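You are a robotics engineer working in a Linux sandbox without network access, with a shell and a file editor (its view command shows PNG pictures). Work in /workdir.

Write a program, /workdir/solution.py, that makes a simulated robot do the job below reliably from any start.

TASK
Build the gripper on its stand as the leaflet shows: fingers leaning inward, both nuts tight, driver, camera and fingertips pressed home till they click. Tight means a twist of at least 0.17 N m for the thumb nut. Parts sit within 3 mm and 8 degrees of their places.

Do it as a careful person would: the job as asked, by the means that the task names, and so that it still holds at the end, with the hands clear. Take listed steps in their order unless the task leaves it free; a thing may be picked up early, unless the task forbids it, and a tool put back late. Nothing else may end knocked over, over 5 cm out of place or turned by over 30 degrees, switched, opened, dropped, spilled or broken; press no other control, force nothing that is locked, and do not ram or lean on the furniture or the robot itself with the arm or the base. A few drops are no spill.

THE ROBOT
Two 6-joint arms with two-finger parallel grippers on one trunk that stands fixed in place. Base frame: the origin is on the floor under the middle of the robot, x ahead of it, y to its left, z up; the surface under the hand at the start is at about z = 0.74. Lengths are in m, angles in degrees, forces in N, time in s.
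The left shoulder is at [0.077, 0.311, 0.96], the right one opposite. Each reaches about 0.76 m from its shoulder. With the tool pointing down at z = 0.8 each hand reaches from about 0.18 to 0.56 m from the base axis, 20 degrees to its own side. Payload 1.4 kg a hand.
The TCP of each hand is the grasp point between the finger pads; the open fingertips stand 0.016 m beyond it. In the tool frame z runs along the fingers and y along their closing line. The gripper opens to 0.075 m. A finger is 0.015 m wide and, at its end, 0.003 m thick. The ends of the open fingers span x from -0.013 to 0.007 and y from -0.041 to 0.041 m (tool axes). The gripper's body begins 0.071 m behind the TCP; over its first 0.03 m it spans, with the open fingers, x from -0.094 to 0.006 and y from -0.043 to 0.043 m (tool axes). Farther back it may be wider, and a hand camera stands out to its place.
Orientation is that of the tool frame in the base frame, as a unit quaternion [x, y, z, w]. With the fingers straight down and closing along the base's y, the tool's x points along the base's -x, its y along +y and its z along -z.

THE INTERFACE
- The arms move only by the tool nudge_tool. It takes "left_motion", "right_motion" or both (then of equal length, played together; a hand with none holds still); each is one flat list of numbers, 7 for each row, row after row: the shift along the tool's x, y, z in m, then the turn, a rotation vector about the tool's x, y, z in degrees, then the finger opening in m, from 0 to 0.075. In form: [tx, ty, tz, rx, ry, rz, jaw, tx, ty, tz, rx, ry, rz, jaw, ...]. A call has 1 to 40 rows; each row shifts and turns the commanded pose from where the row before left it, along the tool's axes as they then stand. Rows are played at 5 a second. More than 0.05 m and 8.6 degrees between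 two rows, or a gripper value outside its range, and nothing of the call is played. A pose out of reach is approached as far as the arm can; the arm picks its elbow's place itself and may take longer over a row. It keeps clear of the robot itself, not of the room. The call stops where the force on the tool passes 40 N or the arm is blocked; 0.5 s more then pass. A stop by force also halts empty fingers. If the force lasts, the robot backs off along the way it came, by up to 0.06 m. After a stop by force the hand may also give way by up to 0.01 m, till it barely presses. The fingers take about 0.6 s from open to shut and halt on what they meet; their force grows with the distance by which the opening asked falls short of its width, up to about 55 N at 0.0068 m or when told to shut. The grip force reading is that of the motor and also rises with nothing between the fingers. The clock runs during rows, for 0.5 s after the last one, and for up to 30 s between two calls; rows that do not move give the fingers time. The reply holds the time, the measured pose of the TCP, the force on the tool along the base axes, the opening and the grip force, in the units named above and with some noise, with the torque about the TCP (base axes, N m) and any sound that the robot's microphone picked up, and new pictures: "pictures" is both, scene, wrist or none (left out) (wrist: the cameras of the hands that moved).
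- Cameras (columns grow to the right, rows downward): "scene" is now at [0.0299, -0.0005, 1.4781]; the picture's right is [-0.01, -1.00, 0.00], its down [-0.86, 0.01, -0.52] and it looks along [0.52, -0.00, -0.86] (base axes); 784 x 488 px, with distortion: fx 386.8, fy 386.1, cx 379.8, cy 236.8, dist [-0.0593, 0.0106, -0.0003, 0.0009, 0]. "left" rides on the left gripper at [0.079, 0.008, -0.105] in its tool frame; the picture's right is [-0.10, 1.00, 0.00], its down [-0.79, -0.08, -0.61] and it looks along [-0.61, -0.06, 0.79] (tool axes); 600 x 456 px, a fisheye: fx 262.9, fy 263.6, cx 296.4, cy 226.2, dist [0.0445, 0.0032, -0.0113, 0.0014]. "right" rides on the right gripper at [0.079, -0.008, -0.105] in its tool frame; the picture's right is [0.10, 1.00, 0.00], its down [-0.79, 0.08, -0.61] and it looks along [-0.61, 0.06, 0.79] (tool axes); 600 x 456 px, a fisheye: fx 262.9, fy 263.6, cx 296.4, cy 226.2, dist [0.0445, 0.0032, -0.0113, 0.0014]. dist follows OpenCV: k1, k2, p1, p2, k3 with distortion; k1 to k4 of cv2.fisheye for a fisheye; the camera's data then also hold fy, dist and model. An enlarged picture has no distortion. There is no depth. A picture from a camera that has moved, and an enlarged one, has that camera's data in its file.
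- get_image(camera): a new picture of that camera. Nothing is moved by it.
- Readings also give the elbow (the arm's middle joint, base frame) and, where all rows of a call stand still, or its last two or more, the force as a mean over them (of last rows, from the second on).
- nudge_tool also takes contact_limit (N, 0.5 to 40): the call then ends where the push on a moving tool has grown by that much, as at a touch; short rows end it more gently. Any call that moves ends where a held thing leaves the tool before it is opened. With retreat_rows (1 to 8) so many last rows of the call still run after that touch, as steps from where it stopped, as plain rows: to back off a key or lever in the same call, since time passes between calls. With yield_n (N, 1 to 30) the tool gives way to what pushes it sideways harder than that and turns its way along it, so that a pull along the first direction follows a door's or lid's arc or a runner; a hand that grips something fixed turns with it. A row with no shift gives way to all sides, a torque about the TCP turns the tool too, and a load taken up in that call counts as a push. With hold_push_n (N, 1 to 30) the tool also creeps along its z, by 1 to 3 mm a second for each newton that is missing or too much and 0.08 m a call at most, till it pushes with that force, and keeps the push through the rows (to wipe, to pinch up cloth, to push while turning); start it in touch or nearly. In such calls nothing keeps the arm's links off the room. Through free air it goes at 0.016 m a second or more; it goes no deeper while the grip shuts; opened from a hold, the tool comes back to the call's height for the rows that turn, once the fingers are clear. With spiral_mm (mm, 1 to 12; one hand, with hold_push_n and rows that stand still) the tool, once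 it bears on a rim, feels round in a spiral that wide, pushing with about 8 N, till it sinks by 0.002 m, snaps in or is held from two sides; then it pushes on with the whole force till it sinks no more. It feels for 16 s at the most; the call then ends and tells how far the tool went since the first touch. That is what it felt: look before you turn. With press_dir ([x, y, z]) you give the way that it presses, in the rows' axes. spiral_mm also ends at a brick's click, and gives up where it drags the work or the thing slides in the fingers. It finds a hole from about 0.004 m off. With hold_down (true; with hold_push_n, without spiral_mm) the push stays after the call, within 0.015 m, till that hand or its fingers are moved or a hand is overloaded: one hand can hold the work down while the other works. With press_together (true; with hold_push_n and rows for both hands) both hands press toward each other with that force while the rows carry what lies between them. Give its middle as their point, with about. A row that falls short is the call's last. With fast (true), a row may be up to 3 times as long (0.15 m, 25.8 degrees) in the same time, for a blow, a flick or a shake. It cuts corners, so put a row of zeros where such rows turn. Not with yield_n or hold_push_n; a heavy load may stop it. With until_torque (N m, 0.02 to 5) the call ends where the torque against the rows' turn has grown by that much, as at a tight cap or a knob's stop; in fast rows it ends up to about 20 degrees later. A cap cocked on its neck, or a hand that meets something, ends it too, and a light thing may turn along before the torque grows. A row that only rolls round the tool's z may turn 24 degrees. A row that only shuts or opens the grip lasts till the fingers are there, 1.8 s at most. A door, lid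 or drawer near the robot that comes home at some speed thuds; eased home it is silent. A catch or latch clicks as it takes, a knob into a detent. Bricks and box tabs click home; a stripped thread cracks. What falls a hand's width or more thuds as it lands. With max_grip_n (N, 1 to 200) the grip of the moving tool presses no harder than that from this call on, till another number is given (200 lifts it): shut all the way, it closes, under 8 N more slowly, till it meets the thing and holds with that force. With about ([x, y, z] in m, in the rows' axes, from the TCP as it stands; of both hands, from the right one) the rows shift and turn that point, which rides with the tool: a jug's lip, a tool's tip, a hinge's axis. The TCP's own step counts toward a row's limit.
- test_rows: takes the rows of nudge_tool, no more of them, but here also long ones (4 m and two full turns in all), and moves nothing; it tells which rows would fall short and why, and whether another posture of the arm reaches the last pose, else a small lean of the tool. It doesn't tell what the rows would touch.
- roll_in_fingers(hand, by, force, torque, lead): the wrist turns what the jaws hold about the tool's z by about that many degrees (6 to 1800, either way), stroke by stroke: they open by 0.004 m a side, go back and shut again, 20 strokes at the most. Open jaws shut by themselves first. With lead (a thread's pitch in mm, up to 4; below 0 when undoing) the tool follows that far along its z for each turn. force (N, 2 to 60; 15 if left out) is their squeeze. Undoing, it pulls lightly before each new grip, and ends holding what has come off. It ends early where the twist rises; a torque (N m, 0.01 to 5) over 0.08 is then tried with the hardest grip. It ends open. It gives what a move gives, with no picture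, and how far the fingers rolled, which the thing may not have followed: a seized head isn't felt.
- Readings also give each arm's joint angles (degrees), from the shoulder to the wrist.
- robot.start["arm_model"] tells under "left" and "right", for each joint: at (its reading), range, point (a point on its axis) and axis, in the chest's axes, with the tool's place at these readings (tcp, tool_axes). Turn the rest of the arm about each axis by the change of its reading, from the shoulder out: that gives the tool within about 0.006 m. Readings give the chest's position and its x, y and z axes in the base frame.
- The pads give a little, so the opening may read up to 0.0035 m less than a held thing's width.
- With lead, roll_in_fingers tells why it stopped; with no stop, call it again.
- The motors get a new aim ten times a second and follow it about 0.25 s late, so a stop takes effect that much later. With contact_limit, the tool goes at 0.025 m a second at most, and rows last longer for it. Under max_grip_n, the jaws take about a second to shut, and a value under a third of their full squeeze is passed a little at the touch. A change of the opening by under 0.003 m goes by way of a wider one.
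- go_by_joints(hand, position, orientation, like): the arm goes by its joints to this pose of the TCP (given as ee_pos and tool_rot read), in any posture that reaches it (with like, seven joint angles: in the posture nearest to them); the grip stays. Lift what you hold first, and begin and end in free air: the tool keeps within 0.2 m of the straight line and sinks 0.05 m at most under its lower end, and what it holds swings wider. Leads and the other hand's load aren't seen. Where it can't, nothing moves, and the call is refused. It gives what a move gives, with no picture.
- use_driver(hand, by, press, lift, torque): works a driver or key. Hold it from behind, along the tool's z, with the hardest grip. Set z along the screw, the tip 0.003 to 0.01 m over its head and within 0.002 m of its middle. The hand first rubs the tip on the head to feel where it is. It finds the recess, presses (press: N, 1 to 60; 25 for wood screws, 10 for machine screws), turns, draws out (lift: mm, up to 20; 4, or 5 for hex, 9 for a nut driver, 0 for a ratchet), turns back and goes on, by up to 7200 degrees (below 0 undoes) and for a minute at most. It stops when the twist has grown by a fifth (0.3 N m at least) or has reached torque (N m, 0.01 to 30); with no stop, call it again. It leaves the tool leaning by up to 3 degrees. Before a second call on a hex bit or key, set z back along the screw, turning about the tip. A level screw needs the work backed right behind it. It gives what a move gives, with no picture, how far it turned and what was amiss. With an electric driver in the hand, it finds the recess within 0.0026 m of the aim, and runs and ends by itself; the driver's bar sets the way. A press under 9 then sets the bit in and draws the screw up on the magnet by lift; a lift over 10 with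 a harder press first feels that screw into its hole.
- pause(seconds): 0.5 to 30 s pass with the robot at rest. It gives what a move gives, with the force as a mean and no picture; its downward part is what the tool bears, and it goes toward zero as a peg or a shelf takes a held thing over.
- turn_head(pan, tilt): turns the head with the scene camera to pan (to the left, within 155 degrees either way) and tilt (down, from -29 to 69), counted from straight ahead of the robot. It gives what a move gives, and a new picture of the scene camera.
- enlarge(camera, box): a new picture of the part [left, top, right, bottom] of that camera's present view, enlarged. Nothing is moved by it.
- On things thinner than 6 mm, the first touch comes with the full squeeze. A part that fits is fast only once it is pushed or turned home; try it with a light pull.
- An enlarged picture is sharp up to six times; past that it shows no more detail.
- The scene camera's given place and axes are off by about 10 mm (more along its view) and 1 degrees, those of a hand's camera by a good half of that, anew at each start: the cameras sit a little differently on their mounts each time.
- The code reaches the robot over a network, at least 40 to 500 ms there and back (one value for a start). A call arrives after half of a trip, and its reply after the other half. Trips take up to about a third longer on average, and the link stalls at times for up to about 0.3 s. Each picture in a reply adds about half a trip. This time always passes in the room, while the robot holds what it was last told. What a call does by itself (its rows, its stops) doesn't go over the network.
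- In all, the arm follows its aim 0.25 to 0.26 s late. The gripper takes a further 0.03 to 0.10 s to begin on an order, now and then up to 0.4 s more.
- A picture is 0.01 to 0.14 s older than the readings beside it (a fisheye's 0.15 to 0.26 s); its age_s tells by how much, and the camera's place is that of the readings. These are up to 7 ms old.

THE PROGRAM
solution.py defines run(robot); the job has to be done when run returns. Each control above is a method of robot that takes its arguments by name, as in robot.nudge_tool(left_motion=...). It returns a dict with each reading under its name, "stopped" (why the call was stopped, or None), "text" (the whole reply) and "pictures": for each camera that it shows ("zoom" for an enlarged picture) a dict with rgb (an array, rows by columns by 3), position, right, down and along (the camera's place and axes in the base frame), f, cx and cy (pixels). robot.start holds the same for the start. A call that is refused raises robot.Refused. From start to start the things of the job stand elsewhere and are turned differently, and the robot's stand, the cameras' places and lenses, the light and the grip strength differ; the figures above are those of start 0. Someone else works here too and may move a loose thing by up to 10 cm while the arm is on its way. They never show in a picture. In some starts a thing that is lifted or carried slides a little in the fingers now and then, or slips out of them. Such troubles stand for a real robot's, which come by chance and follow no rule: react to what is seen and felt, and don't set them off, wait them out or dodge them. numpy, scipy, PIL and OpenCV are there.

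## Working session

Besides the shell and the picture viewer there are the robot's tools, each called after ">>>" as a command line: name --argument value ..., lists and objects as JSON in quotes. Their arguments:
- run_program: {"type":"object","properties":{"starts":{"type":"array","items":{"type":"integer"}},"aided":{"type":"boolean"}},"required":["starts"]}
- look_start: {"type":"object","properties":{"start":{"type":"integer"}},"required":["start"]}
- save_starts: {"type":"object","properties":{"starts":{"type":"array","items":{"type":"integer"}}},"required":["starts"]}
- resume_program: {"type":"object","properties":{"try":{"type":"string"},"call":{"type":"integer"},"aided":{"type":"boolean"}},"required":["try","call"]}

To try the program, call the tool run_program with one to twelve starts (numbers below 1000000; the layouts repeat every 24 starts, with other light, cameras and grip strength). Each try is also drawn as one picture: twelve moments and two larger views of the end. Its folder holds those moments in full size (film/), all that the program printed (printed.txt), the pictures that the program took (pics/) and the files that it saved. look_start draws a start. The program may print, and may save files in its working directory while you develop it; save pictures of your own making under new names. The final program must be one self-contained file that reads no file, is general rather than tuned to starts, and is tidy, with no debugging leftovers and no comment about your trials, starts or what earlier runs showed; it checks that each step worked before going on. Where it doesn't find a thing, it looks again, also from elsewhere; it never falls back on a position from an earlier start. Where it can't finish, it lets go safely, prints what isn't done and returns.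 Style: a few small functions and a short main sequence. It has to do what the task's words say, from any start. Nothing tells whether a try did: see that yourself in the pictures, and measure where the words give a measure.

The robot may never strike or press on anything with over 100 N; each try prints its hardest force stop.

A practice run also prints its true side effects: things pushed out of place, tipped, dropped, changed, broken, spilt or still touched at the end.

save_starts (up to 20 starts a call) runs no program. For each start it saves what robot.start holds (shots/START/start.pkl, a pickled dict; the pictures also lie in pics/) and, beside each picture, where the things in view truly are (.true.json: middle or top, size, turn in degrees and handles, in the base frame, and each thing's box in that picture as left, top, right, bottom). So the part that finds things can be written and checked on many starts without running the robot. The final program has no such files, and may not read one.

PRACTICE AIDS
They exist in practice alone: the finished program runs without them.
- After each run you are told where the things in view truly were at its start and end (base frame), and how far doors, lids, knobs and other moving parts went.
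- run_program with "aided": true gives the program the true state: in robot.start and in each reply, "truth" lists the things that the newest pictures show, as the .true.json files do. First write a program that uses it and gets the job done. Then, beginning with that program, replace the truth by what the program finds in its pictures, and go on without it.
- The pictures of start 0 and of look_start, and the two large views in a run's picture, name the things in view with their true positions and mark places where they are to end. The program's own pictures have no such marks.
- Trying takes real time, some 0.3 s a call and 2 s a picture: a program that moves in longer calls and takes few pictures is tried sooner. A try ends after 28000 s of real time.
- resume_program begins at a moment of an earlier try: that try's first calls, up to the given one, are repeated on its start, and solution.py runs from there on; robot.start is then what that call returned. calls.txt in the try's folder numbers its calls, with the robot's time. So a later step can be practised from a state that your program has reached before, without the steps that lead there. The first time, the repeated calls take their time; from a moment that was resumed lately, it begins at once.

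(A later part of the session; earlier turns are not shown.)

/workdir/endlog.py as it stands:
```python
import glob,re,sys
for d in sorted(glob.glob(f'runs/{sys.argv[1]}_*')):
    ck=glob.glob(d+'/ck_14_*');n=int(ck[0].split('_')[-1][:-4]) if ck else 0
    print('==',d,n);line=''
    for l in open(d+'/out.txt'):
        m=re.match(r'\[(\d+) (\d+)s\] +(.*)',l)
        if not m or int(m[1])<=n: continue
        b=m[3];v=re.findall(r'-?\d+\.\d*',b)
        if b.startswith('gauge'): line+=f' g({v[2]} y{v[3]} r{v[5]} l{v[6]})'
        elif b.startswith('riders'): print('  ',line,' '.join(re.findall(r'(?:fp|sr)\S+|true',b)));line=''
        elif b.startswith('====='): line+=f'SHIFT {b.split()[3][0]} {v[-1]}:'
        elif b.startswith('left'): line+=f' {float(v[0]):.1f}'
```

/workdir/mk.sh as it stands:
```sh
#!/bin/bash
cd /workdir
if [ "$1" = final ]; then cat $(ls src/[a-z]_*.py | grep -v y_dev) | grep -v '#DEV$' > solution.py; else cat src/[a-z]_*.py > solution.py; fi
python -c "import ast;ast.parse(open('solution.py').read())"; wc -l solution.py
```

>>> resume_program --try "038_start149" --call 198 --aided true

```text
start 149: the program ran to its end; ended at 639 s after 47 calls; force stops 0; side effects: none; picture: runs/041_start149/film.png
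truly, at the start (base frame, m): gear motor middle [0.63, 0.209, 0.772], turned -32.0 degrees; guide channel middle [0.35, 0.177, 0.748], turned 63.0 degrees; pinion middle [0.519, 0.13, 0.751], turned -3.0 degrees; slotted cover middle [0.329, -0.403, 0.744], turned -116.0 degrees; toothed slider middle [0.254, -0.025, 0.757], turned -13.0 degrees; gripper finger middle [0.446, -0.412, 0.774], turned 132.0 degrees; toothed slider middle [0.427, 0.356, 0.757], turned -80.0 degrees; gripper finger middle [0.542, -0.154, 0.774], turned 31.0 degrees; motor driver middle [0.557, -0.219, 0.756], turned 85.0 degrees; thumb nut middle [0.392, -0.517, 0.747], turned -48.0 degrees; rubber fingertip middle [0.402, 0.034, 0.753], turned 33.0 degrees; thumb nut middle [0.316, 0.055, 0.747], turned 137.0 degrees; rubber fingertip middle [0.533, -0.305, 0.753], turned 17.0 degrees; palm camera middle [0.537, -0.069, 0.754], turned -144.0 degrees; leaflet middle [0.715, -0.16, 0.873], turned -93.0 degrees
truly, at the end (base frame, m): gear motor middle [0.435, -0.1, 0.798], turned -79.0 degrees; guide channel middle [0.435, -0.1, 0.818], turned 90.0 degrees; pinion middle [0.435, -0.099, 0.826], turned -94.0 degrees; slotted cover middle [0.435, -0.1, 0.83], turned -90.0 degrees; toothed slider middle [0.435, -0.115, 0.833], turned -91.0 degrees; gripper finger middle [0.446, -0.412, 0.774], turned 132.0 degrees; toothed slider middle [0.435, -0.082, 0.833], turned 89.0 degrees; gripper finger middle [0.542, -0.154, 0.774], turned 31.0 degrees; motor driver middle [0.435, -0.063, 0.783], turned -90.0 degrees; thumb nut middle [0.392, -0.517, 0.747], turned -48.0 degrees; rubber fingertip middle [0.402, 0.034, 0.753], turned 33.0 degrees; thumb nut middle [0.316, 0.055, 0.747],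 turned 137.0 degrees; rubber fingertip middle [0.533, -0.305, 0.753], turned 17.0 degrees; palm camera middle [0.537, -0.069, 0.754], turned -144.0 degrees
(0.01372360869454315, '/workdir/runs/038_start149/ck_6_199.pkl')
```

>>> resume_program --try "038_start147" --call 153 --aided true

```text
start 147: the program ran to its end; ended at 564 s after 69 calls; force stops 0; side effects: none; picture: runs/042_start147/film.png
truly, at the start (base frame, m): gear motor middle [0.606, 0.062, 0.772], turned -32.0 degrees; guide channel middle [0.358, 0.287, 0.748], turned 128.0 degrees; pinion middle [0.588, -0.254, 0.751], turned 10.0 degrees; slotted cover middle [0.314, -0.319, 0.744], turned 70.0 degrees; toothed slider middle [0.483, 0.087, 0.757], turned -76.0 degrees; gripper finger middle [0.412, -0.392, 0.774], turned -149.0 degrees; toothed slider middle [0.49, 0.368, 0.757], turned -171.0 degrees; gripper finger middle [0.404, -0.247, 0.774], turned -37.0 degrees; motor driver middle [0.343, 0.151, 0.756], turned -64.0 degrees; thumb nut middle [0.369, 0.063, 0.747], turned -175.0 degrees; rubber fingertip middle [0.382, -0.063, 0.753], turned 163.0 degrees; thumb nut middle [0.504, -0.343, 0.747], turned 64.0 degrees; rubber fingertip middle [0.347, -0.468, 0.753], turned 94.0 degrees; palm camera middle [0.501, 0.207, 0.754], turned 147.0 degrees
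truly, at the end (base frame, m): gear motor middle [0.485, -0.1, 0.798], turned -73.0 degrees; guide channel middle [0.485, -0.1, 0.818], turned 90.0 degrees; pinion middle [0.485, -0.1, 0.826], turned 4.0 degrees; slotted cover middle [0.485, -0.1, 0.83], turned -90.0 degrees; toothed slider middle [0.485, -0.117, 0.833], turned -91.0 degrees; gripper finger middle [0.412, -0.392, 0.774], turned -149.0 degrees; toothed slider middle [0.485, -0.082, 0.833], turned 90.0 degrees; gripper finger middle [0.404, -0.247, 0.774], turned -37.0 degrees; motor driver middle [0.485, -0.063, 0.783], turned -90.0 degrees; thumb nut middle [0.369, 0.063, 0.747], turned -175.0 degrees; rubber fingertip middle [0.382, -0.063, 0.753], turned 163.0 degrees; thumb nut middle [0.504, -0.343, 0.747], turned 64.0 degrees; rubber fingertip middle [0.347, -0.468, 0.753], turned 94.0 degrees; palm camera middle [0.501, 0.207, 0.754], turned 147.0 degrees
(0.014030672130144781, '/workdir/runs/038_start147/ck_6_154.pkl')
```

>>> resume_program --try "038_start148" --call 196 --aided true

```text
start 148: the program ran to its end; ended at 758 s after 87 calls; force stops 0; side effects: none; picture: runs/043_start148/film.png
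truly, at the start (base frame, m): gear motor middle [0.358, 0.201, 0.772], turned 129.0 degrees; guide channel middle [0.16, 0.492, 0.748], turned -92.0 degrees; pinion middle [0.255, 0.725, 0.751], turned -59.0 degrees; slotted cover middle [0.519, 0.088, 0.744], turned 173.0 degrees; toothed slider middle [0.247, 0.403, 0.757], turned -45.0 degrees; gripper finger middle [0.298, 0.346, 0.774], turned -106.0 degrees; toothed slider middle [0.316, 0.601, 0.757], turned 25.0 degrees; gripper finger middle [0.541, 0.448, 0.774], turned 35.0 degrees; motor driver middle [0.433, 0.246, 0.756], turned -29.0 degrees; rubber fingertip middle [0.281, 0.25, 0.753], turned 68.0 degrees; thumb nut middle [0.551, 0.264, 0.747], turned -150.0 degrees; rubber fingertip middle [0.541, 0.384, 0.753], turned 57.0 degrees; palm camera middle [0.115, 0.626, 0.754], turned 25.0 degrees
truly, at the end (base frame, m): gear motor middle [0.414, 0.414, 0.798], turned 80.0 degrees; guide channel middle [0.414, 0.414, 0.818], turned -45.0 degrees; pinion middle [0.414, 0.414, 0.826], turned 139.0 degrees; slotted cover middle [0.413, 0.414, 0.83], turned 135.0 degrees; toothed slider middle [0.403, 0.425, 0.833], turned 134.0 degrees; gripper finger middle [0.298, 0.346, 0.774], turned -106.0 degrees; toothed slider middle [0.424, 0.404, 0.833], turned -46.0 degrees; gripper finger middle [0.541, 0.448, 0.774], turned 35.0 degrees; motor driver middle [0.387, 0.44, 0.783], turned -45.0 degrees; thumb nut middle [0.498, 0.471, 0.747], turned 129.0 degrees; rubber fingertip middle [0.281, 0.25, 0.753], turned 68.0 degrees; thumb nut middle [0.551, 0.264, 0.747], turned -150.0 degrees; rubber fingertip middle [0.541, 0.384, 0.753], turned 57.0 degrees; palm camera middle [0.115, 0.626, 0.754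], turned 25.0 degrees
(0.01922492528866809, '/workdir/runs/038_start148/ck_6_197.pkl')
```

```bash
cd /workdir && python endlog.py "04[123]" | cut -c1-260; python st.py "04[123]" | cut -c1-400
```

```text
== runs/041_start149 0
    g(-3.8 y0.33 r-0.22 l-0.06) g(-5.16 y-0.35 r-0.05 l0.05) sr-11.1 sr+12.5 true sr-11.0 sr+12.0
   SHIFT r 5.18: 3.7 1.9 1.2 0.9 0.7 0.4 -0.4 g(-1.02 y0.28 r-0.05 l-0.09) g(1.24 y-0.59 r-0.05 l0.05) sr-17.5 sr+15.3 true sr-17.5 sr+15.5
    g(-0.99 y0.27 r-0.11 l-0.05) g(1.2 y-0.57 r0.12 l-0.08) sr-17.5 sr+15.3 true sr-17.5 sr+15.5
   SHIFT r 0.00: g(-1. y0.28 r0.62 l-0.08) g(1.3 y-0.4 r0.44 l0.04) sr-17.6 sr+15.3 true sr-17.7 sr+15.3
== runs/042_start147 0
    g(0.51 y0.37 r0.06 l-0.29) g(2.52 y-0.43 r-0.15 l0.14) sr-18.8 sr+16.9 true sr-19.0 sr+17.0
   SHIFT r 3.40: 3.4 3.3 2.8 2.1 1.2 0.5 0.0 g(3.02 y0.07 r0.09 l-0.36) g(1.99 y-0.34 r-0.2 l0.27) sr-18.2 sr+19.4 true sr-18.0 sr+20.0
    g(3.03 y0.08 r0.06 l-0.36) g(1.99 y-0.33 r-0.17 l0.28) sr-18.2 sr+19.4 true sr-18.0 sr+20.0
   SHIFT r -3.14: -3.1 -1.9 -1.8 -0.2 g(0.77 y-0.26 r0.15 l-0.27) g(2.11 y-0.42 r-0.07 l0.2) sr-18.4 sr+17.1 true sr-18.0 sr+17.0
    g(0.77 y-0.26 r0.18 l-0.26) g(2.1 y-0.42 r-0.15 l0.17) sr-18.4 sr+17.1 true sr-18.0 sr+17.0
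   SHIFT r 0.00: g(1.06 y0.13 r0.78 l-0.24) g(2.1 y0.02 r-0.66 l0.01) sr-18.4 sr+17.4 true sr-18.0 sr+17.0
== runs/043_start148 0
    g(-1.4 y-0.07 r0.4 l-0.34) g(-2.4 y-0.71 r-0.24 l0.25) sr-13.9 sr+15.0 true sr-13.8 sr+14.5
   SHIFT l -2.71: -2.9 -2.6 -2.2 -1.6 -1.0 0.3 g(-3.28 y0.5 r0.27 l-0.39) g(-2.02 y-0.71 r-0.3 l0.15) sr-14.3 sr+13.1 true sr-13.8 sr+13.1
    g(-3.28 y0.51 r0.26 l-0.38) g(-2.01 y-0.72 r-0.25 l0.14) sr-14.3 sr+13.1 true sr-13.8 sr+13.1
   SHIFT l 3.16: 2.7 1.0 0.1 g(-1.88 y0.19 r0.21 l-0.39) g(-2.66 y-0.57 r-0.29 l0.21) sr-13.6 sr+14.5 true sr-13.8 sr+13.8
   SHIFT l 2.73: 2.7 2.5 2.1 1.6 1.0 0.6 0.2 -0.1 g(-2. y0.18 r0.21 l-0.3) g(-0.32 y-0.69 r-0.3 l0.15) sr-16.0 sr+14.4 true sr-15.6 sr+14.1
    g(-2. y0.19 r0.19 l-0.3) g(-0.33 y-0.69 r-0.27 l0.14) sr-15.9 sr+14.4 true sr-15.6 sr+14.1
   SHIFT l 0.00: g(-1.89 y0.33 r-0.07 l0.11) g(-0.33 y-0.51 r-0.61 l0.18) sr-15.9 sr+14.4 true sr-15.3 sr+14.4
041_start149 shiR10:k1 covR0:k1h1s4 END 638s real 652

042_start147 shiR18:k3 shiR18:k1 covR18:k1h2s3 END 564s real 650

043_start148 shiL10:k1 shiL10:k2 shiL10:k2 covL18:k2h1s3 END 756s real 618
```

```bash
cd /workdir && ./mk.sh final && python tmp/lint.py | head -5 | cut -c1-200; mkdir -p tmp/src_044 && cp src/*.py tmp/src_044/ && cp solution.py tmp/final_044.py; diff tmp/final_037.py solution.py | grep '^>' | cut -c1-140; grep -n "note(\|dev_\|open(\|pickle\|truth" solution.py
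```

```text
2141 solution.py
unused top ['run']
unused attrs []
undefined ['trouble']
long []
comments ["# The elbow's room counts for less: nearly straight it is unsteady, and folded up it makes friction read as a great force.", '# The turn in degrees after which a part looks the same; 0 for 
> def shift_along(bench, thing, by):
>     """Takes hold of a slider, or of the finger on it, and moves it outward by that much."""
>     move, outward = move_in_place(bench, thing), unit(thing.frame[:3, 0] * (1, 1, 0))
>         bench.close_look(arm, thing.frame[:3, 3], 0.07, fixed)
>     reach_for(bench, arm, thing, move.grasp.tool)
>     aim, way, allowance = place() + by, np.sign(by), abs(by) + 0.02
>     while allowance > 0 and 0.2 * MM < way * by < 12 * MM:
>         step = np.clip(0.7 * abs(by), 0.45 * MM, 3 * MM)
>         arm.play(arm.shift(outward * way * step, 0.7 * MM) + arm.wait(2))
>         by, allowance = aim - place(), allowance - step
>     arm.play(arm.wait(2, wide_opening(arm, bench.besides(thing))) + arm.shift(EZ * 0.07, 0.008))
> # How far from the middle the sliders' posts go in, and where they end (mm): the fingers sag inward within their
> # play, so the posts have to end a little farther out for sliders and fingertips alike to be near their places.
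> SPREAD, END_SPREAD = 35.3, 36.9
>          ("channel", None, (0, 0, 70.1, 0), 35.8, 0), ("pinion", 1, (0, 0, 49.6, -1.5), 14.4, 0),
> def spread_out(bench, kind, spread, tolerance):
>     """Moves the sliders or the fingers along the channel until both stand in place, and rights one that leans aside."""
>     def short(thing):
>         return spread * MM - abs(apply(inv(bench.stand.frame) @ thing.frame, EZ * 0.01)[0])
>     for attempt in range(10):
>         worst = max(bench.built(kind), key=lambda thing: abs(short(thing)))
>         if abs(short(worst)) < (tolerance + 0.04 * attempt) * MM:
>             worst = max(bench.built(kind), key=lambda thing: abs(thing.frame[2, 1]))
>             if abs(worst.frame[2, 1]) < (1.8 + 0.3 * attempt) * DEG:
>         shift_along(bench, worst, short(worst))
>     raise Trouble(f"the {kind}s do not stay in their places")
>         if seat.twin:
>             persist(spread_out, bench, "slider", SPREAD, 2.3)
>         persist(spread_out, bench, "finger", END_SPREAD, 0.45)
```

>>> run_program --starts '[150,151,152,153,166,167,168,169,170,171,172,173]'

```text
start 150: the program ran to its end; ended at 1731 s after 626 calls; force stops 0; side effects: none; picture: runs/044_start150/film.png
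truly, at the start (base frame, m): gear motor middle [0.294, 0.178, 0.772], turned -70.0 degrees; guide channel middle [0.378, 0.324, 0.748], turned -69.0 degrees; pinion middle [0.651, -0.131, 0.751], turned 48.0 degrees; slotted cover middle [0.446, -0.461, 0.744], turned 91.0 degrees; toothed slider middle [0.504, 0.197, 0.757], turned -173.0 degrees; gripper finger middle [0.55, -0.176, 0.774], turned -14.0 degrees; toothed slider middle [0.631, 0.161, 0.757], turned -136.0 degrees; gripper finger middle [0.531, -0.276, 0.774], turned 92.0 degrees; motor driver middle [0.545, 0.327, 0.756], turned -155.0 degrees; thumb nut middle [0.401, 0.078, 0.747], turned 65.0 degrees; rubber fingertip middle [0.571, -0.098, 0.753], turned -125.0 degrees; thumb nut middle [0.451, -0.204, 0.747], turned 20.0 degrees; rubber fingertip middle [0.583, -0.329, 0.753], turned 61.0 degrees; palm camera middle [0.628, -0.061, 0.754], turned -99.0 degrees
truly, at the end (base frame, m): gear motor middle [0.485, -0.05, 0.798], turned -81.0 degrees; guide channel middle [0.485, -0.05, 0.818], turned -90.0 degrees; pinion middle [0.485, -0.05, 0.826], turned 84.0 degrees; slotted cover middle [0.485, -0.05, 0.83], turned -90.0 degrees; toothed slider middle [0.486, -0.068, 0.833], turned -90.0 degrees; gripper finger middle [0.486, -0.018, 0.87], turned 90.0 degrees; toothed slider middle [0.486, -0.033, 0.833], turned 90.0 degrees; gripper finger middle [0.486, -0.081, 0.87], turned -90.0 degrees; motor driver middle [0.485, -0.013, 0.783], turned 89.0 degrees; thumb nut middle [0.485, 0.016, 0.841], turned 6.0 degrees; rubber fingertip middle [0.486, -0.026, 0.904], turned -91.0 degrees; thumb nut middle [0.485, -0.116, 0.841], turned -104.0 degrees; rubber fingertip middle [0.486, -0.07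, 0.903], turned 89.0 degrees; palm camera middle [0.439, -0.05, 0.799], turned -89.0 degrees
The gripper is built.

start 151: the program ran to its end; ended at 1759 s after 625 calls; force stops 0; side effects: none; picture: runs/044_start151/film.png
truly, at the start (base frame, m): gear motor middle [0.553, -0.027, 0.772], turned -155.0 degrees; guide channel middle [0.283, 0.405, 0.748], turned -65.0 degrees; pinion middle [0.584, 0.165, 0.751], turned 81.0 degrees; slotted cover middle [0.378, -0.437, 0.744], turned -50.0 degrees; toothed slider middle [0.253, 0.031, 0.757], turned 73.0 degrees; gripper finger middle [0.282, -0.217, 0.774], turned 76.0 degrees; toothed slider middle [0.417, 0.349, 0.757], turned -159.0 degrees; gripper finger middle [0.334, -0.256, 0.774], turned 144.0 degrees; motor driver middle [0.321, 0.155, 0.756], turned -131.0 degrees; thumb nut middle [0.322, 0.023, 0.747], turned -102.0 degrees; rubber fingertip middle [0.236, -0.097, 0.753], turned 76.0 degrees; thumb nut middle [0.415, 0.09, 0.747], turned -67.0 degrees; rubber fingertip middle [0.298, -0.076, 0.753], turned 180.0 degrees; palm camera middle [0.39, 0.142, 0.754], turned -144.0 degrees
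truly, at the end (base frame, m): gear motor middle [0.435, -0.049, 0.798], turned 129.0 degrees; guide channel middle [0.435, -0.05, 0.818], turned 90.0 degrees; pinion middle [0.435, -0.05, 0.826], turned 44.0 degrees; slotted cover middle [0.435, -0.049, 0.83], turned 90.0 degrees; toothed slider middle [0.435, -0.068, 0.833], turned -91.0 degrees; gripper finger middle [0.435, -0.019, 0.87], turned 90.0 degrees; gripper finger middle [0.435, -0.081, 0.87], turned -91.0 degrees; motor driver middle [0.435, -0.013, 0.783], turned 90.0 degrees; thumb nut middle [0.435, -0.116, 0.841], turned 158.0 degrees; rubber fingertip middle [0.436, -0.029, 0.903], turned 90.0 degrees; thumb nut middle [0.435, 0.016, 0.841], turned -73.0 degrees; rubber fingertip middle [0.436, -0.071, 0.903], turned 89.0 degrees; palm camera middle [0.389, -0.05, 0.799], turned -91.0 degrees
trouble: the cover slipped out of the fingers
The gripper is built.

start 152: the program ran to its end; ended at 1656 s after 601 calls; force stops 0; side effects: none; picture: runs/044_start152/film.png
truly, at the start (base frame, m): gear motor middle [0.538, 0.316, 0.772], turned -111.0 degrees; guide channel middle [0.376, 0.283, 0.748], turned -21.0 degrees; pinion middle [0.595, 0.053, 0.751], turned -94.0 degrees; slotted cover middle [0.311, -0.4, 0.744], turned 98.0 degrees; toothed slider middle [0.371, 0.123, 0.757], turned 18.0 degrees; gripper finger middle [0.512, -0.305, 0.774], turned 172.0 degrees; toothed slider middle [0.293, 0.401, 0.757], turned -95.0 degrees; gripper finger middle [0.332, -0.219, 0.774], turned 145.0 degrees; motor driver middle [0.664, 0.131, 0.756], turned -32.0 degrees; thumb nut middle [0.525, -0.233, 0.747], turned -167.0 degrees; rubber fingertip middle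 [0.39, -0.461, 0.753], turned -46.0 degrees; thumb nut middle [0.586, -0.086, 0.747], turned -137.0 degrees; rubber fingertip middle [0.605, -0.199, 0.753], turned -110.0 degrees; palm camera middle [0.478, 0.173, 0.754], turned -104.0 degrees
truly, at the end (base frame, m): gear motor middle [0.485, -0.05, 0.798], turned -95.0 degrees; guide channel middle [0.485, -0.05, 0.818], turned -90.0 degrees; pinion middle [0.485, -0.05, 0.826], turned -99.0 degrees; slotted cover middle [0.485, -0.05, 0.83], turned -90.0 degrees; toothed slider middle [0.485, -0.068, 0.833], turned -90.0 degrees; gripper finger middle [0.486, -0.081, 0.87], turned -90.0 degrees; gripper finger middle [0.486, -0.019, 0.87], turned 89.0 degrees; motor driver middle [0.485, -0.013, 0.783], turned -90.0 degrees; thumb nut middle [0.485, -0.116, 0.841], turned 168.0 degrees; rubber fingertip middle [0.486, -0.071, 0.903], turned -91.0 degrees; thumb nut middle [0.485, 0.016, 0.841], turned 179.0 degrees; rubber fingertip middle [0.486, -0.029, 0.903], turned -92.0 degrees; palm camera middle [0.439, -0.05, 0.799], turned -90.0 degrees
The gripper is built.

start 153: the program ran to its end; ended at 1599 s after 538 calls; force stops 1, the hardest at 40 N; side effects: none; picture: runs/044_start153/film.png
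truly, at the start (base frame, m): gear motor middle [0.564, 0.199, 0.772], turned -116.0 degrees; guide channel middle [0.32, 0.366, 0.748], turned -8.0 degrees; pinion middle [0.599, -0.051, 0.751], turned 91.0 degrees; slotted cover middle [0.416, -0.454, 0.744], turned -73.0 degrees; toothed slider middle [0.323, 0.177, 0.757], turned 158.0 degrees; gripper finger middle [0.525, -0.114, 0.774], turned -61.0 degrees; toothed slider middle [0.323, 0.079, 0.757], turned -88.0 degrees; gripper finger middle [0.285, -0.361, 0.774], turned -146.0 degrees; motor driver middle [0.331, 0.265, 0.756], turned -94.0 degrees; thumb nut middle [0.256, -0.204, 0.747], turned -7.0 degrees; rubber fingertip middle [0.372, -0.257, 0.753], turned 99.0 degrees; thumb nut middle [0.394, 0.058, 0.747], turned -1.0 degrees; rubber fingertip middle [0.504, -0.247, 0.753], turned 61.0 degrees; palm camera middle [0.313, -0.116, 0.754], turned -130.0 degrees; leaflet middle [0.74, -0.171, 0.873], turned -93.0 degrees
truly, at the end (base frame, m): gear motor middle [0.435, -0.1, 0.798], turned -177.0 degrees; guide channel middle [0.435, -0.101, 0.818], turned 90.0 degrees; pinion middle [0.435, -0.1, 0.826], turned 120.0 degrees; slotted cover middle [0.435, -0.101, 0.83], turned 90.0 degrees; gripper finger middle [0.435, -0.069, 0.87], turned 90.0 degrees; toothed slider middle [0.436, -0.118, 0.833], turned -90.0 degrees; gripper finger middle [0.436, -0.132, 0.87], turned -91.0 degrees; motor driver middle [0.435, -0.063, 0.783], turned 90.0 degrees; thumb nut middle [0.435, -0.034, 0.841], turned 10.0 degrees; rubber fingertip middle [0.435, -0.08, 0.904], turned 89.0 degrees; thumb nut middle [0.435, -0.166, 0.841], turned -127.0 degrees; rubber fingertip middle [0.436, -0.123, 0.903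], turned 89.0 degrees; palm camera middle [0.389, -0.1, 0.799], turned -89.0 degrees
trouble: stopped in row 1 (right hand): the force on the tool passed its limit at 40 N (the readings are from after the stop); the commanded pose is now the measured one
The gripper is built.

start 166: the program ran to its end; ended at 1827 s after 633 calls; force stops 0; side effects: none; picture: runs/044_start166/film.png
truly, at the start (base frame, m): gear motor middle [0.365, -0.12, 0.772], turned 166.0 degrees; guide channel middle [0.397, 0.36, 0.748], turned 6.0 degrees; pinion middle [0.561, 0.123, 0.751], turned -134.0 degrees; slotted cover middle [0.471, -0.421, 0.744], turned -88.0 degrees; toothed slider middle [0.609, 0.06, 0.757], turned -171.0 degrees; gripper finger middle [0.592, -0.011, 0.774], turned 174.0 degrees; toothed slider middle [0.435, 0.117, 0.757], turned -105.0 degrees; gripper finger middle [0.548, -0.208, 0.774], turned -103.0 degrees; motor driver middle [0.461, -0.188, 0.756], turned -56.0 degrees; thumb nut middle [0.267, 0.063, 0.747], turned -116.0 degrees; rubber fingertip middle [0.354, -0.403, 0.753], turned 28.0 degrees; thumb nut middle [0.653, -0.029, 0.747], turned 19.0 degrees; rubber fingertip middle [0.287, -0.173, 0.753], turned 154.0 degrees; palm camera middle [0.629, 0.121, 0.754], turned 175.0 degrees
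truly, at the end (base frame, m): gear motor middle [0.485, -0.05, 0.798], turned -147.0 degrees; guide channel middle [0.485, -0.05, 0.818], turned -90.0 degrees; pinion middle [0.485, -0.05, 0.826], turned -170.0 degrees; slotted cover middle [0.485, -0.049, 0.83], turned 90.0 degrees; gripper finger middle [0.486, -0.019, 0.87], turned 89.0 degrees; toothed slider middle [0.486, -0.068, 0.833], turned -90.0 degrees; gripper finger middle [0.486, -0.082, 0.87], turned -90.0 degrees; motor driver middle [0.485, -0.013, 0.783], turned 90.0 degrees; thumb nut middle [0.485, -0.116, 0.841], turned 78.0 degrees; rubber fingertip middle [0.486, -0.072, 0.903], turned 89.0 degrees; thumb nut middle [0.485, 0.016, 0.841], turned -22.0 degrees; rubber fingertip middle [0.486, -0.029, 0.903], turned 90.0 degrees; palm camera middle [0.439, -0.05, 0.799], turned 91.0 degrees
The gripper is built.

start 167: the program ran to its end; ended at 1819 s after 604 calls; force stops 0; side effects: none; picture: runs/044_start167/film.png
truly, at the start (base frame, m): gear motor middle [0.281, 0.066, 0.772], turned -90.0 degrees; guide channel middle [0.413, 0.311, 0.748], turned -135.0 degrees; pinion middle [0.57, 0.209, 0.751], turned 30.0 degrees; slotted cover middle [0.378, -0.295, 0.744], turned -95.0 degrees; toothed slider middle [0.575, 0.011, 0.757], turned 167.0 degrees; gripper finger middle [0.472, -0.142, 0.774], turned 155.0 degrees; toothed slider middle [0.283, 0.467, 0.757], turned 33.0 degrees; gripper finger middle [0.546, -0.098, 0.774], turned 14.0 degrees; motor driver middle [0.461, 0.174, 0.756], turned 172.0 degrees; thumb nut middle [0.259, -0.051, 0.747], turned -81.0 degrees; rubber fingertip middle [0.554, -0.198, 0.753], turned 41.0 degrees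; thumb nut middle [0.505, 0.006, 0.747], turned -146.0 degrees; rubber fingertip middle [0.53, -0.405, 0.753], turned -161.0 degrees; palm camera middle [0.271, 0.145, 0.754], turned -129.0 degrees
truly, at the end (base frame, m): gear motor middle [0.435, 0.0, 0.798], turned 135.0 degrees; guide channel middle [0.435, 0.0, 0.818], turned 90.0 degrees; pinion middle [0.435, 0.0, 0.826], turned 11.0 degrees; slotted cover middle [0.435, 0.001, 0.83], turned -90.0 degrees; gripper finger middle [0.436, -0.031, 0.87], turned -90.0 degrees; toothed slider middle [0.436, -0.018, 0.833], turned -90.0 degrees; gripper finger middle [0.436, 0.032, 0.87], turned 89.0 degrees; motor driver middle [0.435, 0.037, 0.783], turned 90.0 degrees; thumb nut middle [0.435, -0.066, 0.841], turned 60.0 degrees; rubber fingertip middle [0.436, 0.023, 0.903], turned 88.0 degrees; thumb nut middle [0.435, 0.066, 0.841], turned -172.0 degrees; rubber fingertip middle [0.436, -0.021, 0.903], turned -91.0 degrees; palm camera middle [0.389, 0.0, 0.799], turned 89.0 degrees
trouble: the camera is not where it was
The gripper is built.

start 168: the program ran to its end; ended at 654 s after 303 calls; force stops 0; side effects: none; picture: runs/044_start168/film.png
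truly, at the start (base frame, m): gear motor middle [0.664, 0.273, 0.772], turned 158.0 degrees; guide channel middle [0.423, 0.511, 0.748], turned -128.0 degrees; pinion middle [0.714, 0.276, 0.751], turned 86.0 degrees; slotted cover middle [0.408, -0.27, 0.744], turned -122.0 degrees; toothed slider middle [0.416, -0.042, 0.757], turned -105.0 degrees; gripper finger middle [0.626, 0.002, 0.774], turned -11.0 degrees; toothed slider middle [0.414, 0.276, 0.757], turned -69.0 degrees; gripper finger middle [0.548, -0.194, 0.774], turned 81.0 degrees; motor driver middle [0.778, 0.337, 0.756], turned -62.0 degrees; thumb nut middle [0.305, -0.227, 0.747], turned -98.0 degrees; rubber fingertip middle [0.325, -0.055, 0.753], turned -108.0 degrees; thumb nut middle [0.354, 0.17, 0.747], turned 103.0 degrees; rubber fingertip middle [0.474, -0.152, 0.753], turned -136.0 degrees; palm camera middle [0.613, 0.176, 0.754], turned 26.0 degrees
truly, at the end (base frame, m): gear motor middle [0.664, 0.273, 0.772], turned 158.0 degrees; guide channel middle [0.423, 0.511, 0.748], turned -128.0 degrees; pinion middle [0.714, 0.276, 0.751], turned 86.0 degrees; slotted cover middle [0.408, -0.27, 0.744], turned -122.0 degrees; toothed slider middle [0.416, -0.042, 0.757], turned -105.0 degrees; gripper finger middle [0.626, 0.002, 0.774], turned -11.0 degrees; toothed slider middle [0.414, 0.276, 0.757], turned -69.0 degrees; gripper finger middle [0.548, -0.194, 0.774], turned 81.0 degrees; motor driver middle [0.519, 0.085, 0.788], turned -123.0 degrees; thumb nut middle [0.305, -0.227, 0.747], turned -98.0 degrees; rubber fingertip middle [0.325, -0.055, 0.753], turned -108.0 degrees; thumb nut middle [0.354, 0.17, 0.747], turned 103.0 degrees; rubber fingertip middle [0.474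, -0.152, 0.753], turned -136.0 degrees; palm camera middle [0.613, 0.176, 0.754], turned 26.0 degrees
trouble: the driver slipped out of the fingers
trouble: no driver is in sight and within reach
trouble: no driver is in sight and within reach
trouble: no driver is in sight and within reach
trouble: no driver is in sight and within reach
trouble: no driver is in sight and within reach
trouble: no driver is in sight and within reach
trouble: no driver is in sight and within reach
Given up, as no driver is in sight and within reach. Not done: driver, motor, channel, pinion, slider, slider, cover, nut, nut, finger, finger, fingertip, fingertip, camera, centring.

start 169: the program ran to its end; ended at 1828 s after 658 calls; force stops 0; side effects: none; picture: runs/044_start169/film.png
truly, at the start (base frame, m): gear motor middle [0.283, -0.109, 0.772], turned 78.0 degrees; guide channel middle [0.357, 0.363, 0.748], turned -84.0 degrees; pinion middle [0.463, 0.332, 0.751], turned 49.0 degrees; slotted cover middle [0.412, -0.34, 0.744], turned 61.0 degrees; toothed slider middle [0.682, 0.269, 0.757], turned 48.0 degrees; gripper finger middle [0.686, -0.333, 0.774], turned -10.0 degrees; toothed slider middle [0.515, 0.388, 0.757], turned 180.0 degrees; gripper finger middle [0.357, -0.224, 0.774], turned -143.0 degrees; motor driver middle [0.455, 0.182, 0.756], turned -111.0 degrees; thumb nut middle [0.612, -0.337, 0.747], turned -82.0 degrees; rubber fingertip middle [0.454, 0.126, 0.753], turned 155.0 degrees; thumb nut middle [0.35, -0.149, 0.747], turned 140.0 degrees; rubber fingertip middle [0.442, -0.224, 0.753], turned -178.0 degrees; palm camera middle [0.399, 0.174, 0.754], turned 80.0 degrees; leaflet middle [0.67, -0.065, 0.873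], turned -91.0 degrees
truly, at the end (base frame, m): gear motor middle [0.485, -0.05, 0.798], turned 4.0 degrees; guide channel middle [0.485, -0.05, 0.818], turned 90.0 degrees; pinion middle [0.485, -0.05, 0.826], turned -98.0 degrees; slotted cover middle [0.485, -0.049, 0.83], turned 90.0 degrees; gripper finger middle [0.486, -0.019, 0.87], turned 90.0 degrees; toothed slider middle [0.485, -0.068, 0.833], turned -91.0 degrees; gripper finger middle [0.485, -0.081, 0.87], turned -91.0 degrees; motor driver middle [0.485, -0.013, 0.783], turned -90.0 degrees; thumb nut middle [0.485, 0.016, 0.841], turned -125.0 degrees; rubber fingertip middle [0.486, -0.029, 0.903], turned 89.0 degrees; thumb nut middle [0.485, -0.116, 0.841], turned -71.0 degrees; rubber fingertip middle [0.485, -0.071, 0.903], turned 89.0 degrees; palm camera middle [0.439, -0.05, 0.799], turned 90.0 degrees
The gripper is built.

start 170: the program ran to its end; ended at 1641 s after 614 calls; force stops 0; side effects: none; picture: runs/044_start170/film.png
truly, at the start (base frame, m): gear motor middle [0.519, 0.202, 0.772], turned 170.0 degrees; guide channel middle [0.311, 0.321, 0.748], turned 92.0 degrees; pinion middle [0.332, -0.038, 0.751], turned 96.0 degrees; slotted cover middle [0.341, -0.331, 0.744], turned -157.0 degrees; toothed slider middle [0.439, 0.163, 0.757], turned -2.0 degrees; gripper finger middle [0.36, -0.162, 0.774], turned -119.0 degrees; toothed slider middle [0.489, 0.426, 0.757], turned 137.0 degrees; gripper finger middle [0.384, -0.458, 0.774], turned 160.0 degrees; motor driver middle [0.568, 0.137, 0.756], turned -145.0 degrees; thumb nut middle [0.383, 0.022, 0.747], turned -120.0 degrees; rubber fingertip middle [0.503, -0.23, 0.753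], turned 109.0 degrees; thumb nut middle [0.464, -0.186, 0.747], turned -163.0 degrees; rubber fingertip middle [0.491, -0.331, 0.753], turned -54.0 degrees; palm camera middle [0.608, 0.262, 0.754], turned -154.0 degrees
truly, at the end (base frame, m): gear motor middle [0.485, 0.0, 0.798], turned 110.0 degrees; guide channel middle [0.485, 0.0, 0.818], turned 90.0 degrees; pinion middle [0.485, 0.0, 0.826], turned -170.0 degrees; slotted cover middle [0.485, 0.0, 0.83], turned -90.0 degrees; toothed slider middle [0.485, -0.018, 0.833], turned -91.0 degrees; gripper finger middle [0.486, 0.031, 0.87], turned 89.0 degrees; gripper finger middle [0.485, -0.031, 0.87], turned -91.0 degrees; motor driver middle [0.485, 0.037, 0.783], turned -90.0 degrees; thumb nut middle [0.485, 0.066, 0.841], turned -120.0 degrees; rubber fingertip middle [0.485, -0.021, 0.903], turned 88.0 degrees; thumb nut middle [0.485, -0.066, 0.841], turned -114.0 degrees; rubber fingertip middle [0.486, 0.021, 0.903], turned -92.0 degrees; palm camera middle [0.439, 0.0, 0.799], turned -90.0 degrees
The gripper is built.

start 171: the program ran to its end; ended at 1914 s after 674 calls; force stops 1, the hardest at 46 N; side effects: none; picture: runs/044_start171/film.png
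truly, at the start (base frame, m): gear motor middle [0.606, 0.063, 0.772], turned -32.0 degrees; guide channel middle [0.358, 0.288, 0.748], turned 128.0 degrees; pinion middle [0.588, -0.254, 0.751], turned 10.0 degrees; slotted cover middle [0.314, -0.319, 0.744], turned 70.0 degrees; toothed slider middle [0.483, 0.087, 0.757], turned -76.0 degrees; gripper finger middle [0.412, -0.392, 0.774], turned -149.0 degrees; toothed slider middle [0.49, 0.368, 0.757], turned -171.0 degrees; gripper finger middle [0.404, -0.247, 0.774], turned -37.0 degrees; motor driver middle [0.343, 0.151, 0.756], turned -64.0 degrees; thumb nut middle [0.369, 0.063, 0.747], turned -174.0 degrees; rubber fingertip middle [0.382, -0.063, 0.753], turned 163.0 degrees; thumb nut middle [0.504, -0.343, 0.747], turned 64.0 degrees; rubber fingertip middle [0.347, -0.468, 0.753], turned 94.0 degrees; palm camera middle [0.501, 0.207, 0.754], turned 147.0 degrees
truly, at the end (base frame, m): gear motor middle [0.485, -0.1, 0.798], turned -62.0 degrees; guide channel middle [0.485, -0.1, 0.818], turned 90.0 degrees; pinion middle [0.485, -0.1, 0.826], turned 10.0 degrees; slotted cover middle [0.485, -0.1, 0.83], turned -90.0 degrees; toothed slider middle [0.486, -0.118, 0.833], turned -90.0 degrees; gripper finger middle [0.486, -0.131, 0.87], turned -90.0 degrees; gripper finger middle [0.486, -0.069, 0.87], turned 90.0 degrees; motor driver middle [0.485, -0.063, 0.783], turned -91.0 degrees; thumb nut middle [0.485, -0.034, 0.841], turned -157.0 degrees; rubber fingertip middle [0.486, -0.12, 0.903], turned 89.0 degrees; thumb nut middle [0.485, -0.166, 0.841], turned 158.0 degrees; rubber fingertip middle [0.486, -0.079, 0.903], turned 89.0 degrees; palm camera middle [0.439, -0.1, 0.799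], turned 90.0 degrees
trouble: stopped in row 9 (right hand): the force on the tool passed its limit at 46 N (the readings are from after the stop); the commanded pose is now the measured one
trouble: stopped in row 6 (right hand): the held thing left the tool; the commanded pose is now the measured one
The gripper is built.

start 172: the program ran to its end; ended at 1101 s after 472 calls; force stops 0; side effects: none; picture: runs/044_start172/film.png
truly, at the start (base frame, m): gear motor middle [0.358, 0.201, 0.772], turned 129.0 degrees; guide channel middle [0.16, 0.492, 0.748], turned -92.0 degrees; pinion middle [0.255, 0.725, 0.751], turned -59.0 degrees; slotted cover middle [0.519, 0.088, 0.744], turned 173.0 degrees; toothed slider middle [0.247, 0.403, 0.757], turned -45.0 degrees; gripper finger middle [0.298, 0.346, 0.774], turned -106.0 degrees; toothed slider middle [0.316, 0.601, 0.757], turned 25.0 degrees; gripper finger middle [0.541, 0.448, 0.774], turned 35.0 degrees; motor driver middle [0.433, 0.246, 0.756], turned -29.0 degrees; thumb nut middle [0.498, 0.471, 0.747], turned 129.0 degrees; rubber fingertip middle [0.281, 0.25, 0.753], turned 68.0 degrees; thumb nut middle [0.551, 0.264, 0.747], turned -150.0 degrees; rubber fingertip middle [0.541, 0.384, 0.753], turned 57.0 degrees; palm camera middle [0.115, 0.626, 0.754], turned 25.0 degrees; leaflet middle [0.515, 0.692, 0.873], turned -43.0 degrees
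truly, at the end (base frame, m): gear motor middle [0.414, 0.414, 0.798], turned 81.0 degrees; guide channel middle [0.16, 0.492, 0.748], turned -92.0 degrees; pinion middle [0.255, 0.725, 0.751], turned -59.0 degrees; slotted cover middle [0.519, 0.088, 0.744], turned 173.0 degrees; toothed slider middle [0.247, 0.403, 0.757], turned -45.0 degrees; gripper finger middle [0.298, 0.346, 0.774], turned -106.0 degrees; toothed slider middle [0.316, 0.601, 0.757], turned 25.0 degrees; gripper finger middle [0.541, 0.448, 0.774], turned 35.0 degrees; motor driver middle [0.387, 0.44, 0.783], turned -45.0 degrees; thumb nut middle [0.498, 0.471, 0.747], turned 129.0 degrees; rubber fingertip middle [0.281, 0.25, 0.753], turned 68.0 degrees; thumb nut middle [0.551, 0.264, 0.747], turned -150.0 degrees; rubber fingertip middle [0.541, 0.384, 0.753], turned 57.0 degrees
trouble: no channel is in sight and within reach
trouble: no channel is in sight and within reach
trouble: no channel is in sight and within reach
trouble: no channel is in sight and within reach
trouble: no channel is in sight and within reach
trouble: no channel is in sight and within reach
trouble: no channel is in sight and within reach
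trouble: no channel is in sight and within reach
Given up, as no channel is in sight and within reach. Not done: channel, pinion, slider, slider, cover, nut, nut, finger, finger, fingertip, fingertip, camera, centring.

start 173: the program ran to its end; ended at 1909 s after 570 calls; force stops 0; side effects: none; picture: runs/044_start173/film.png
truly, at the start (base frame, m): gear motor middle [0.63, 0.209, 0.772], turned -32.0 degrees; guide channel middle [0.35, 0.177, 0.748], turned 63.0 degrees; pinion middle [0.519, 0.13, 0.751], turned -3.0 degrees; slotted cover middle [0.329, -0.403, 0.744], turned -116.0 degrees; toothed slider middle [0.254, -0.025, 0.757], turned -13.0 degrees; gripper finger middle [0.446, -0.412, 0.774], turned 132.0 degrees; toothed slider middle [0.427, 0.356, 0.757], turned -80.0 degrees; gripper finger middle [0.542, -0.154, 0.774], turned 31.0 degrees; motor driver middle [0.557, -0.219, 0.756], turned 85.0 degrees; thumb nut middle [0.392, -0.517, 0.747], turned -48.0 degrees; rubber fingertip middle [0.402, 0.034, 0.753], turned 33.0 degrees; thumb nut middle [0.316, 0.055, 0.747], turned 137.0 degrees; rubber fingertip middle [0.533, -0.305, 0.753], turned 17.0 degrees; palm camera middle [0.537, -0.069, 0.754], turned -144.0 degrees; leaflet middle [0.715, -0.16, 0.873], turned -93.0 degrees
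truly, at the end (base frame, m): gear motor middle [0.435, -0.1, 0.798], turned -93.0 degrees; guide channel middle [0.435, -0.1, 0.818], turned 90.0 degrees; pinion middle [0.435, -0.1, 0.826], turned -30.0 degrees; slotted cover middle [0.435, -0.1, 0.83], turned -90.0 degrees; toothed slider middle [0.435, -0.119, 0.833], turned -90.0 degrees; gripper finger middle [0.436, -0.132, 0.87], turned -90.0 degrees; gripper finger middle [0.436, -0.069, 0.87], turned 90.0 degrees; motor driver middle [0.435, -0.063, 0.783], turned -90.0 degrees; thumb nut middle [0.435, -0.034, 0.841], turned -166.0 degrees; rubber fingertip middle [0.436, -0.08, 0.903], turned 88.0 degrees; thumb nut middle [0.435, -0.166, 0.841], turned 19.0 degrees; rubber fingertip middle [0.436, -0.121, 0.903], turned 90.0 degrees; palm camera middle [0.389, -0.1, 0.799], turned -91.0 degrees
The gripper is built.
```

View /workdir/runs/044_start172/film.png

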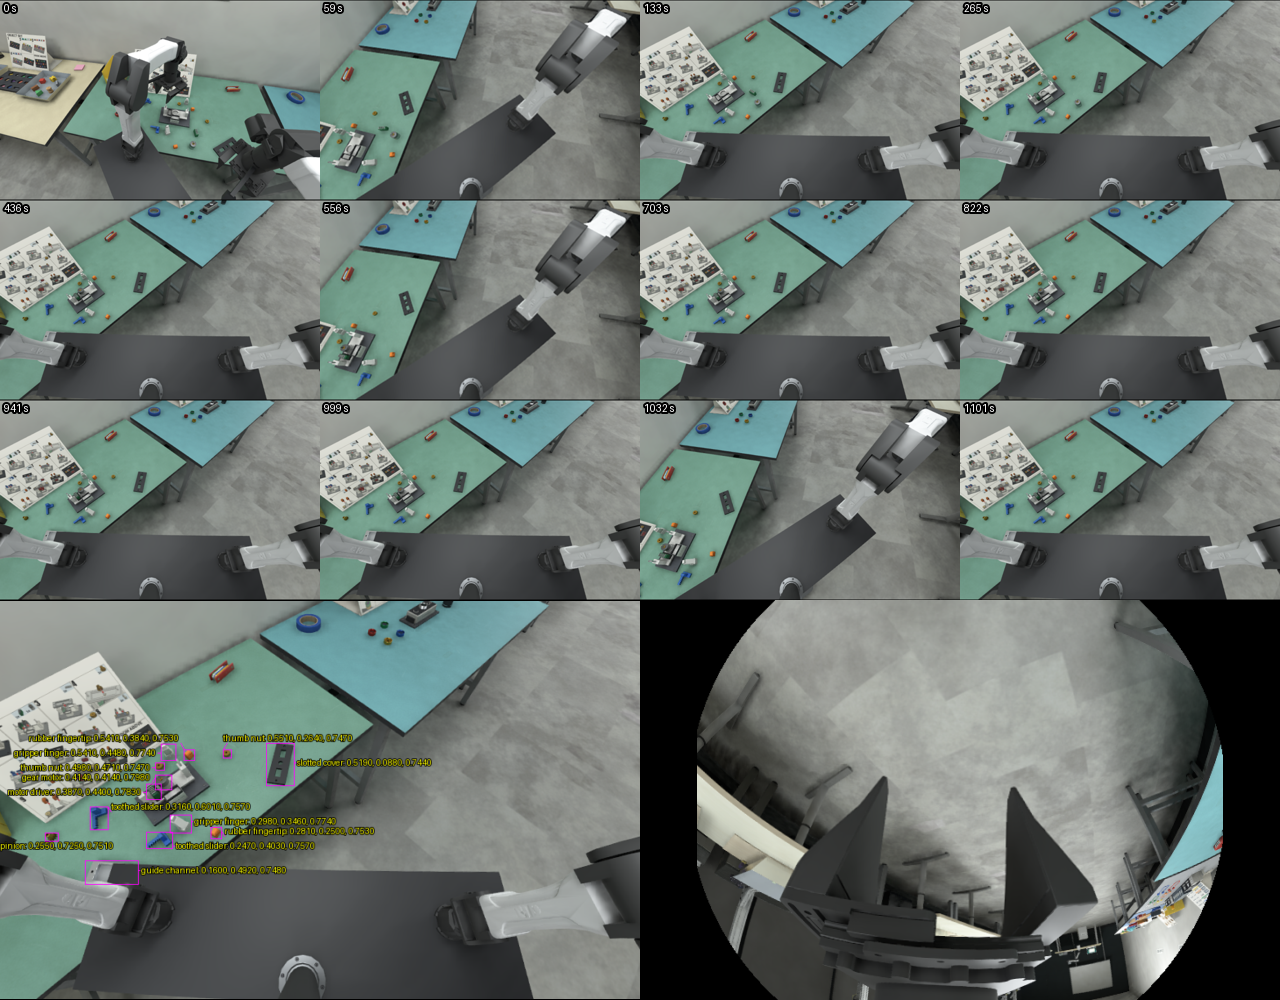

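```bash
cd /workdir; ls runs/044_start172/pics | grep png | head -90 | sed 's/.png//' | tr '\n' ' '; echo; cat t45.py | head -30
```

```text
000_left 000_right 000_scene 007_scene 008_zoom 009_zoom 010_zoom 012_zoom 013_zoom 014_zoom 015_zoom 016_zoom 018_zoom 019_zoom 020_zoom 021_zoom 022_zoom 023_zoom 024_zoom 025_zoom 027_zoom 028_zoom 029_zoom 030_scene 031_zoom 032_zoom 033_zoom 034_zoom 035_zoom 037_zoom 038_scene 039_zoom 040_zoom 041_zoom 042_zoom 043_zoom 045_zoom 046_scene 047_zoom 048_zoom 049_left 050_zoom 051_zoom 054_left 055_zoom 058_left 059_zoom 062_left 063_zoom 066_left 067_zoom 070_left 071_zoom 074_left 075_zoom 078_right 081_right 084_right 085_zoom 087_right 089_zoom 090_zoom 091_zoom 093_right 095_zoom 097_right 098_zoom 101_right 103_scene 104_zoom 105_zoom 106_zoom 107_scene 108_zoom 109_zoom 110_zoom 111_scene 112_zoom 113_zoom 114_zoom 115_scene 116_zoom 117_left 118_zoom 121_left 122_zoom 124_left 125_zoom 128_left 129_zoom 
exec(open('t33.py').read().split("if __name__")[0])
def pic_of(run,n):
    F=pickle.load(open(f'runs/{run}/fix.pkl','rb'));names=[int(l.split()[3]) for l in open(f'runs/{run}/out.txt') if l.split()[2:3]==['fix']]
    fx=F[names.index(n)];p=(fx['reading']@MOUNT[fx['hand']])[:3,3]
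    c=[(norm(np.array(json.load(open(f))['position'])-p),f) for f in glob.glob(f'runs/{run}/pics/*_{"zoom" if fx["zoom"] else fx["hand"]}.json')]
    d,f=min(c);return fx,View(loadpic(f[:-5]+'.png')),d
def pose_arm(b,fx,width):
    arm=b.arms[HANDS.index(fx['hand'])];arm.joints,arm.reading,arm.width,arm.mount=fx['q'],fx['reading'],width,fx['mount'];arm.camera_doubt();arm.learn(fx['cam'],fx['spread']);return arm
if __name__=='__main__':
  run='033_start101';b,built=dev_load(glob.glob(f'runs/{run}/ck_13_*')[0],R())
  th=b.loose('camera')[0];g=grasp_at((0,0,20),90,42,44,0)
  fx,v,d=pic_of(run,216);arm=pose_arm(b,fx,.06);print(d)
  f=arm.tool@inv(g.tool);th.frame=flat(*f[:2,3],TABLE_Z+.0022,yaw_of(f))
  for n in (216,217,218,219):
    fx,v,d=pic_of(run,n);arm=pose_arm(b,fx,.06);b.refit(arm,v,th);print(d,th.frame[:3,3]*1000,off_grasp(arm,th.frame@g.tool)[:3]*1000)
  b.things.remove(th)
  for n in (222,223,225):
    fx,v,d=pic_of(run,n);arm=pose_arm(b,fx,.0428);arm.held,arm.hold,arm.hold_quality=th,inv(g.tool),1
    b.find_hold(arm,v)
    back,hiding=inv(arm.mount),b.hiding(arm,[])[:-1];sight=unit(PAD-arm.mount[:3,3])*(1,0,1)
    for s in (-10,-5,5,10):
        f=fit_part(v,th.body,lambda x:nudged(back,x,PAD)@inv(g.tool),hiding,SLID_HOLD,9,(*(sight*s*MM),0,0,0));print('   ',s,f.quality.round(2),f.x[:3]*1000,f.x[3:6]/DEG)
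```

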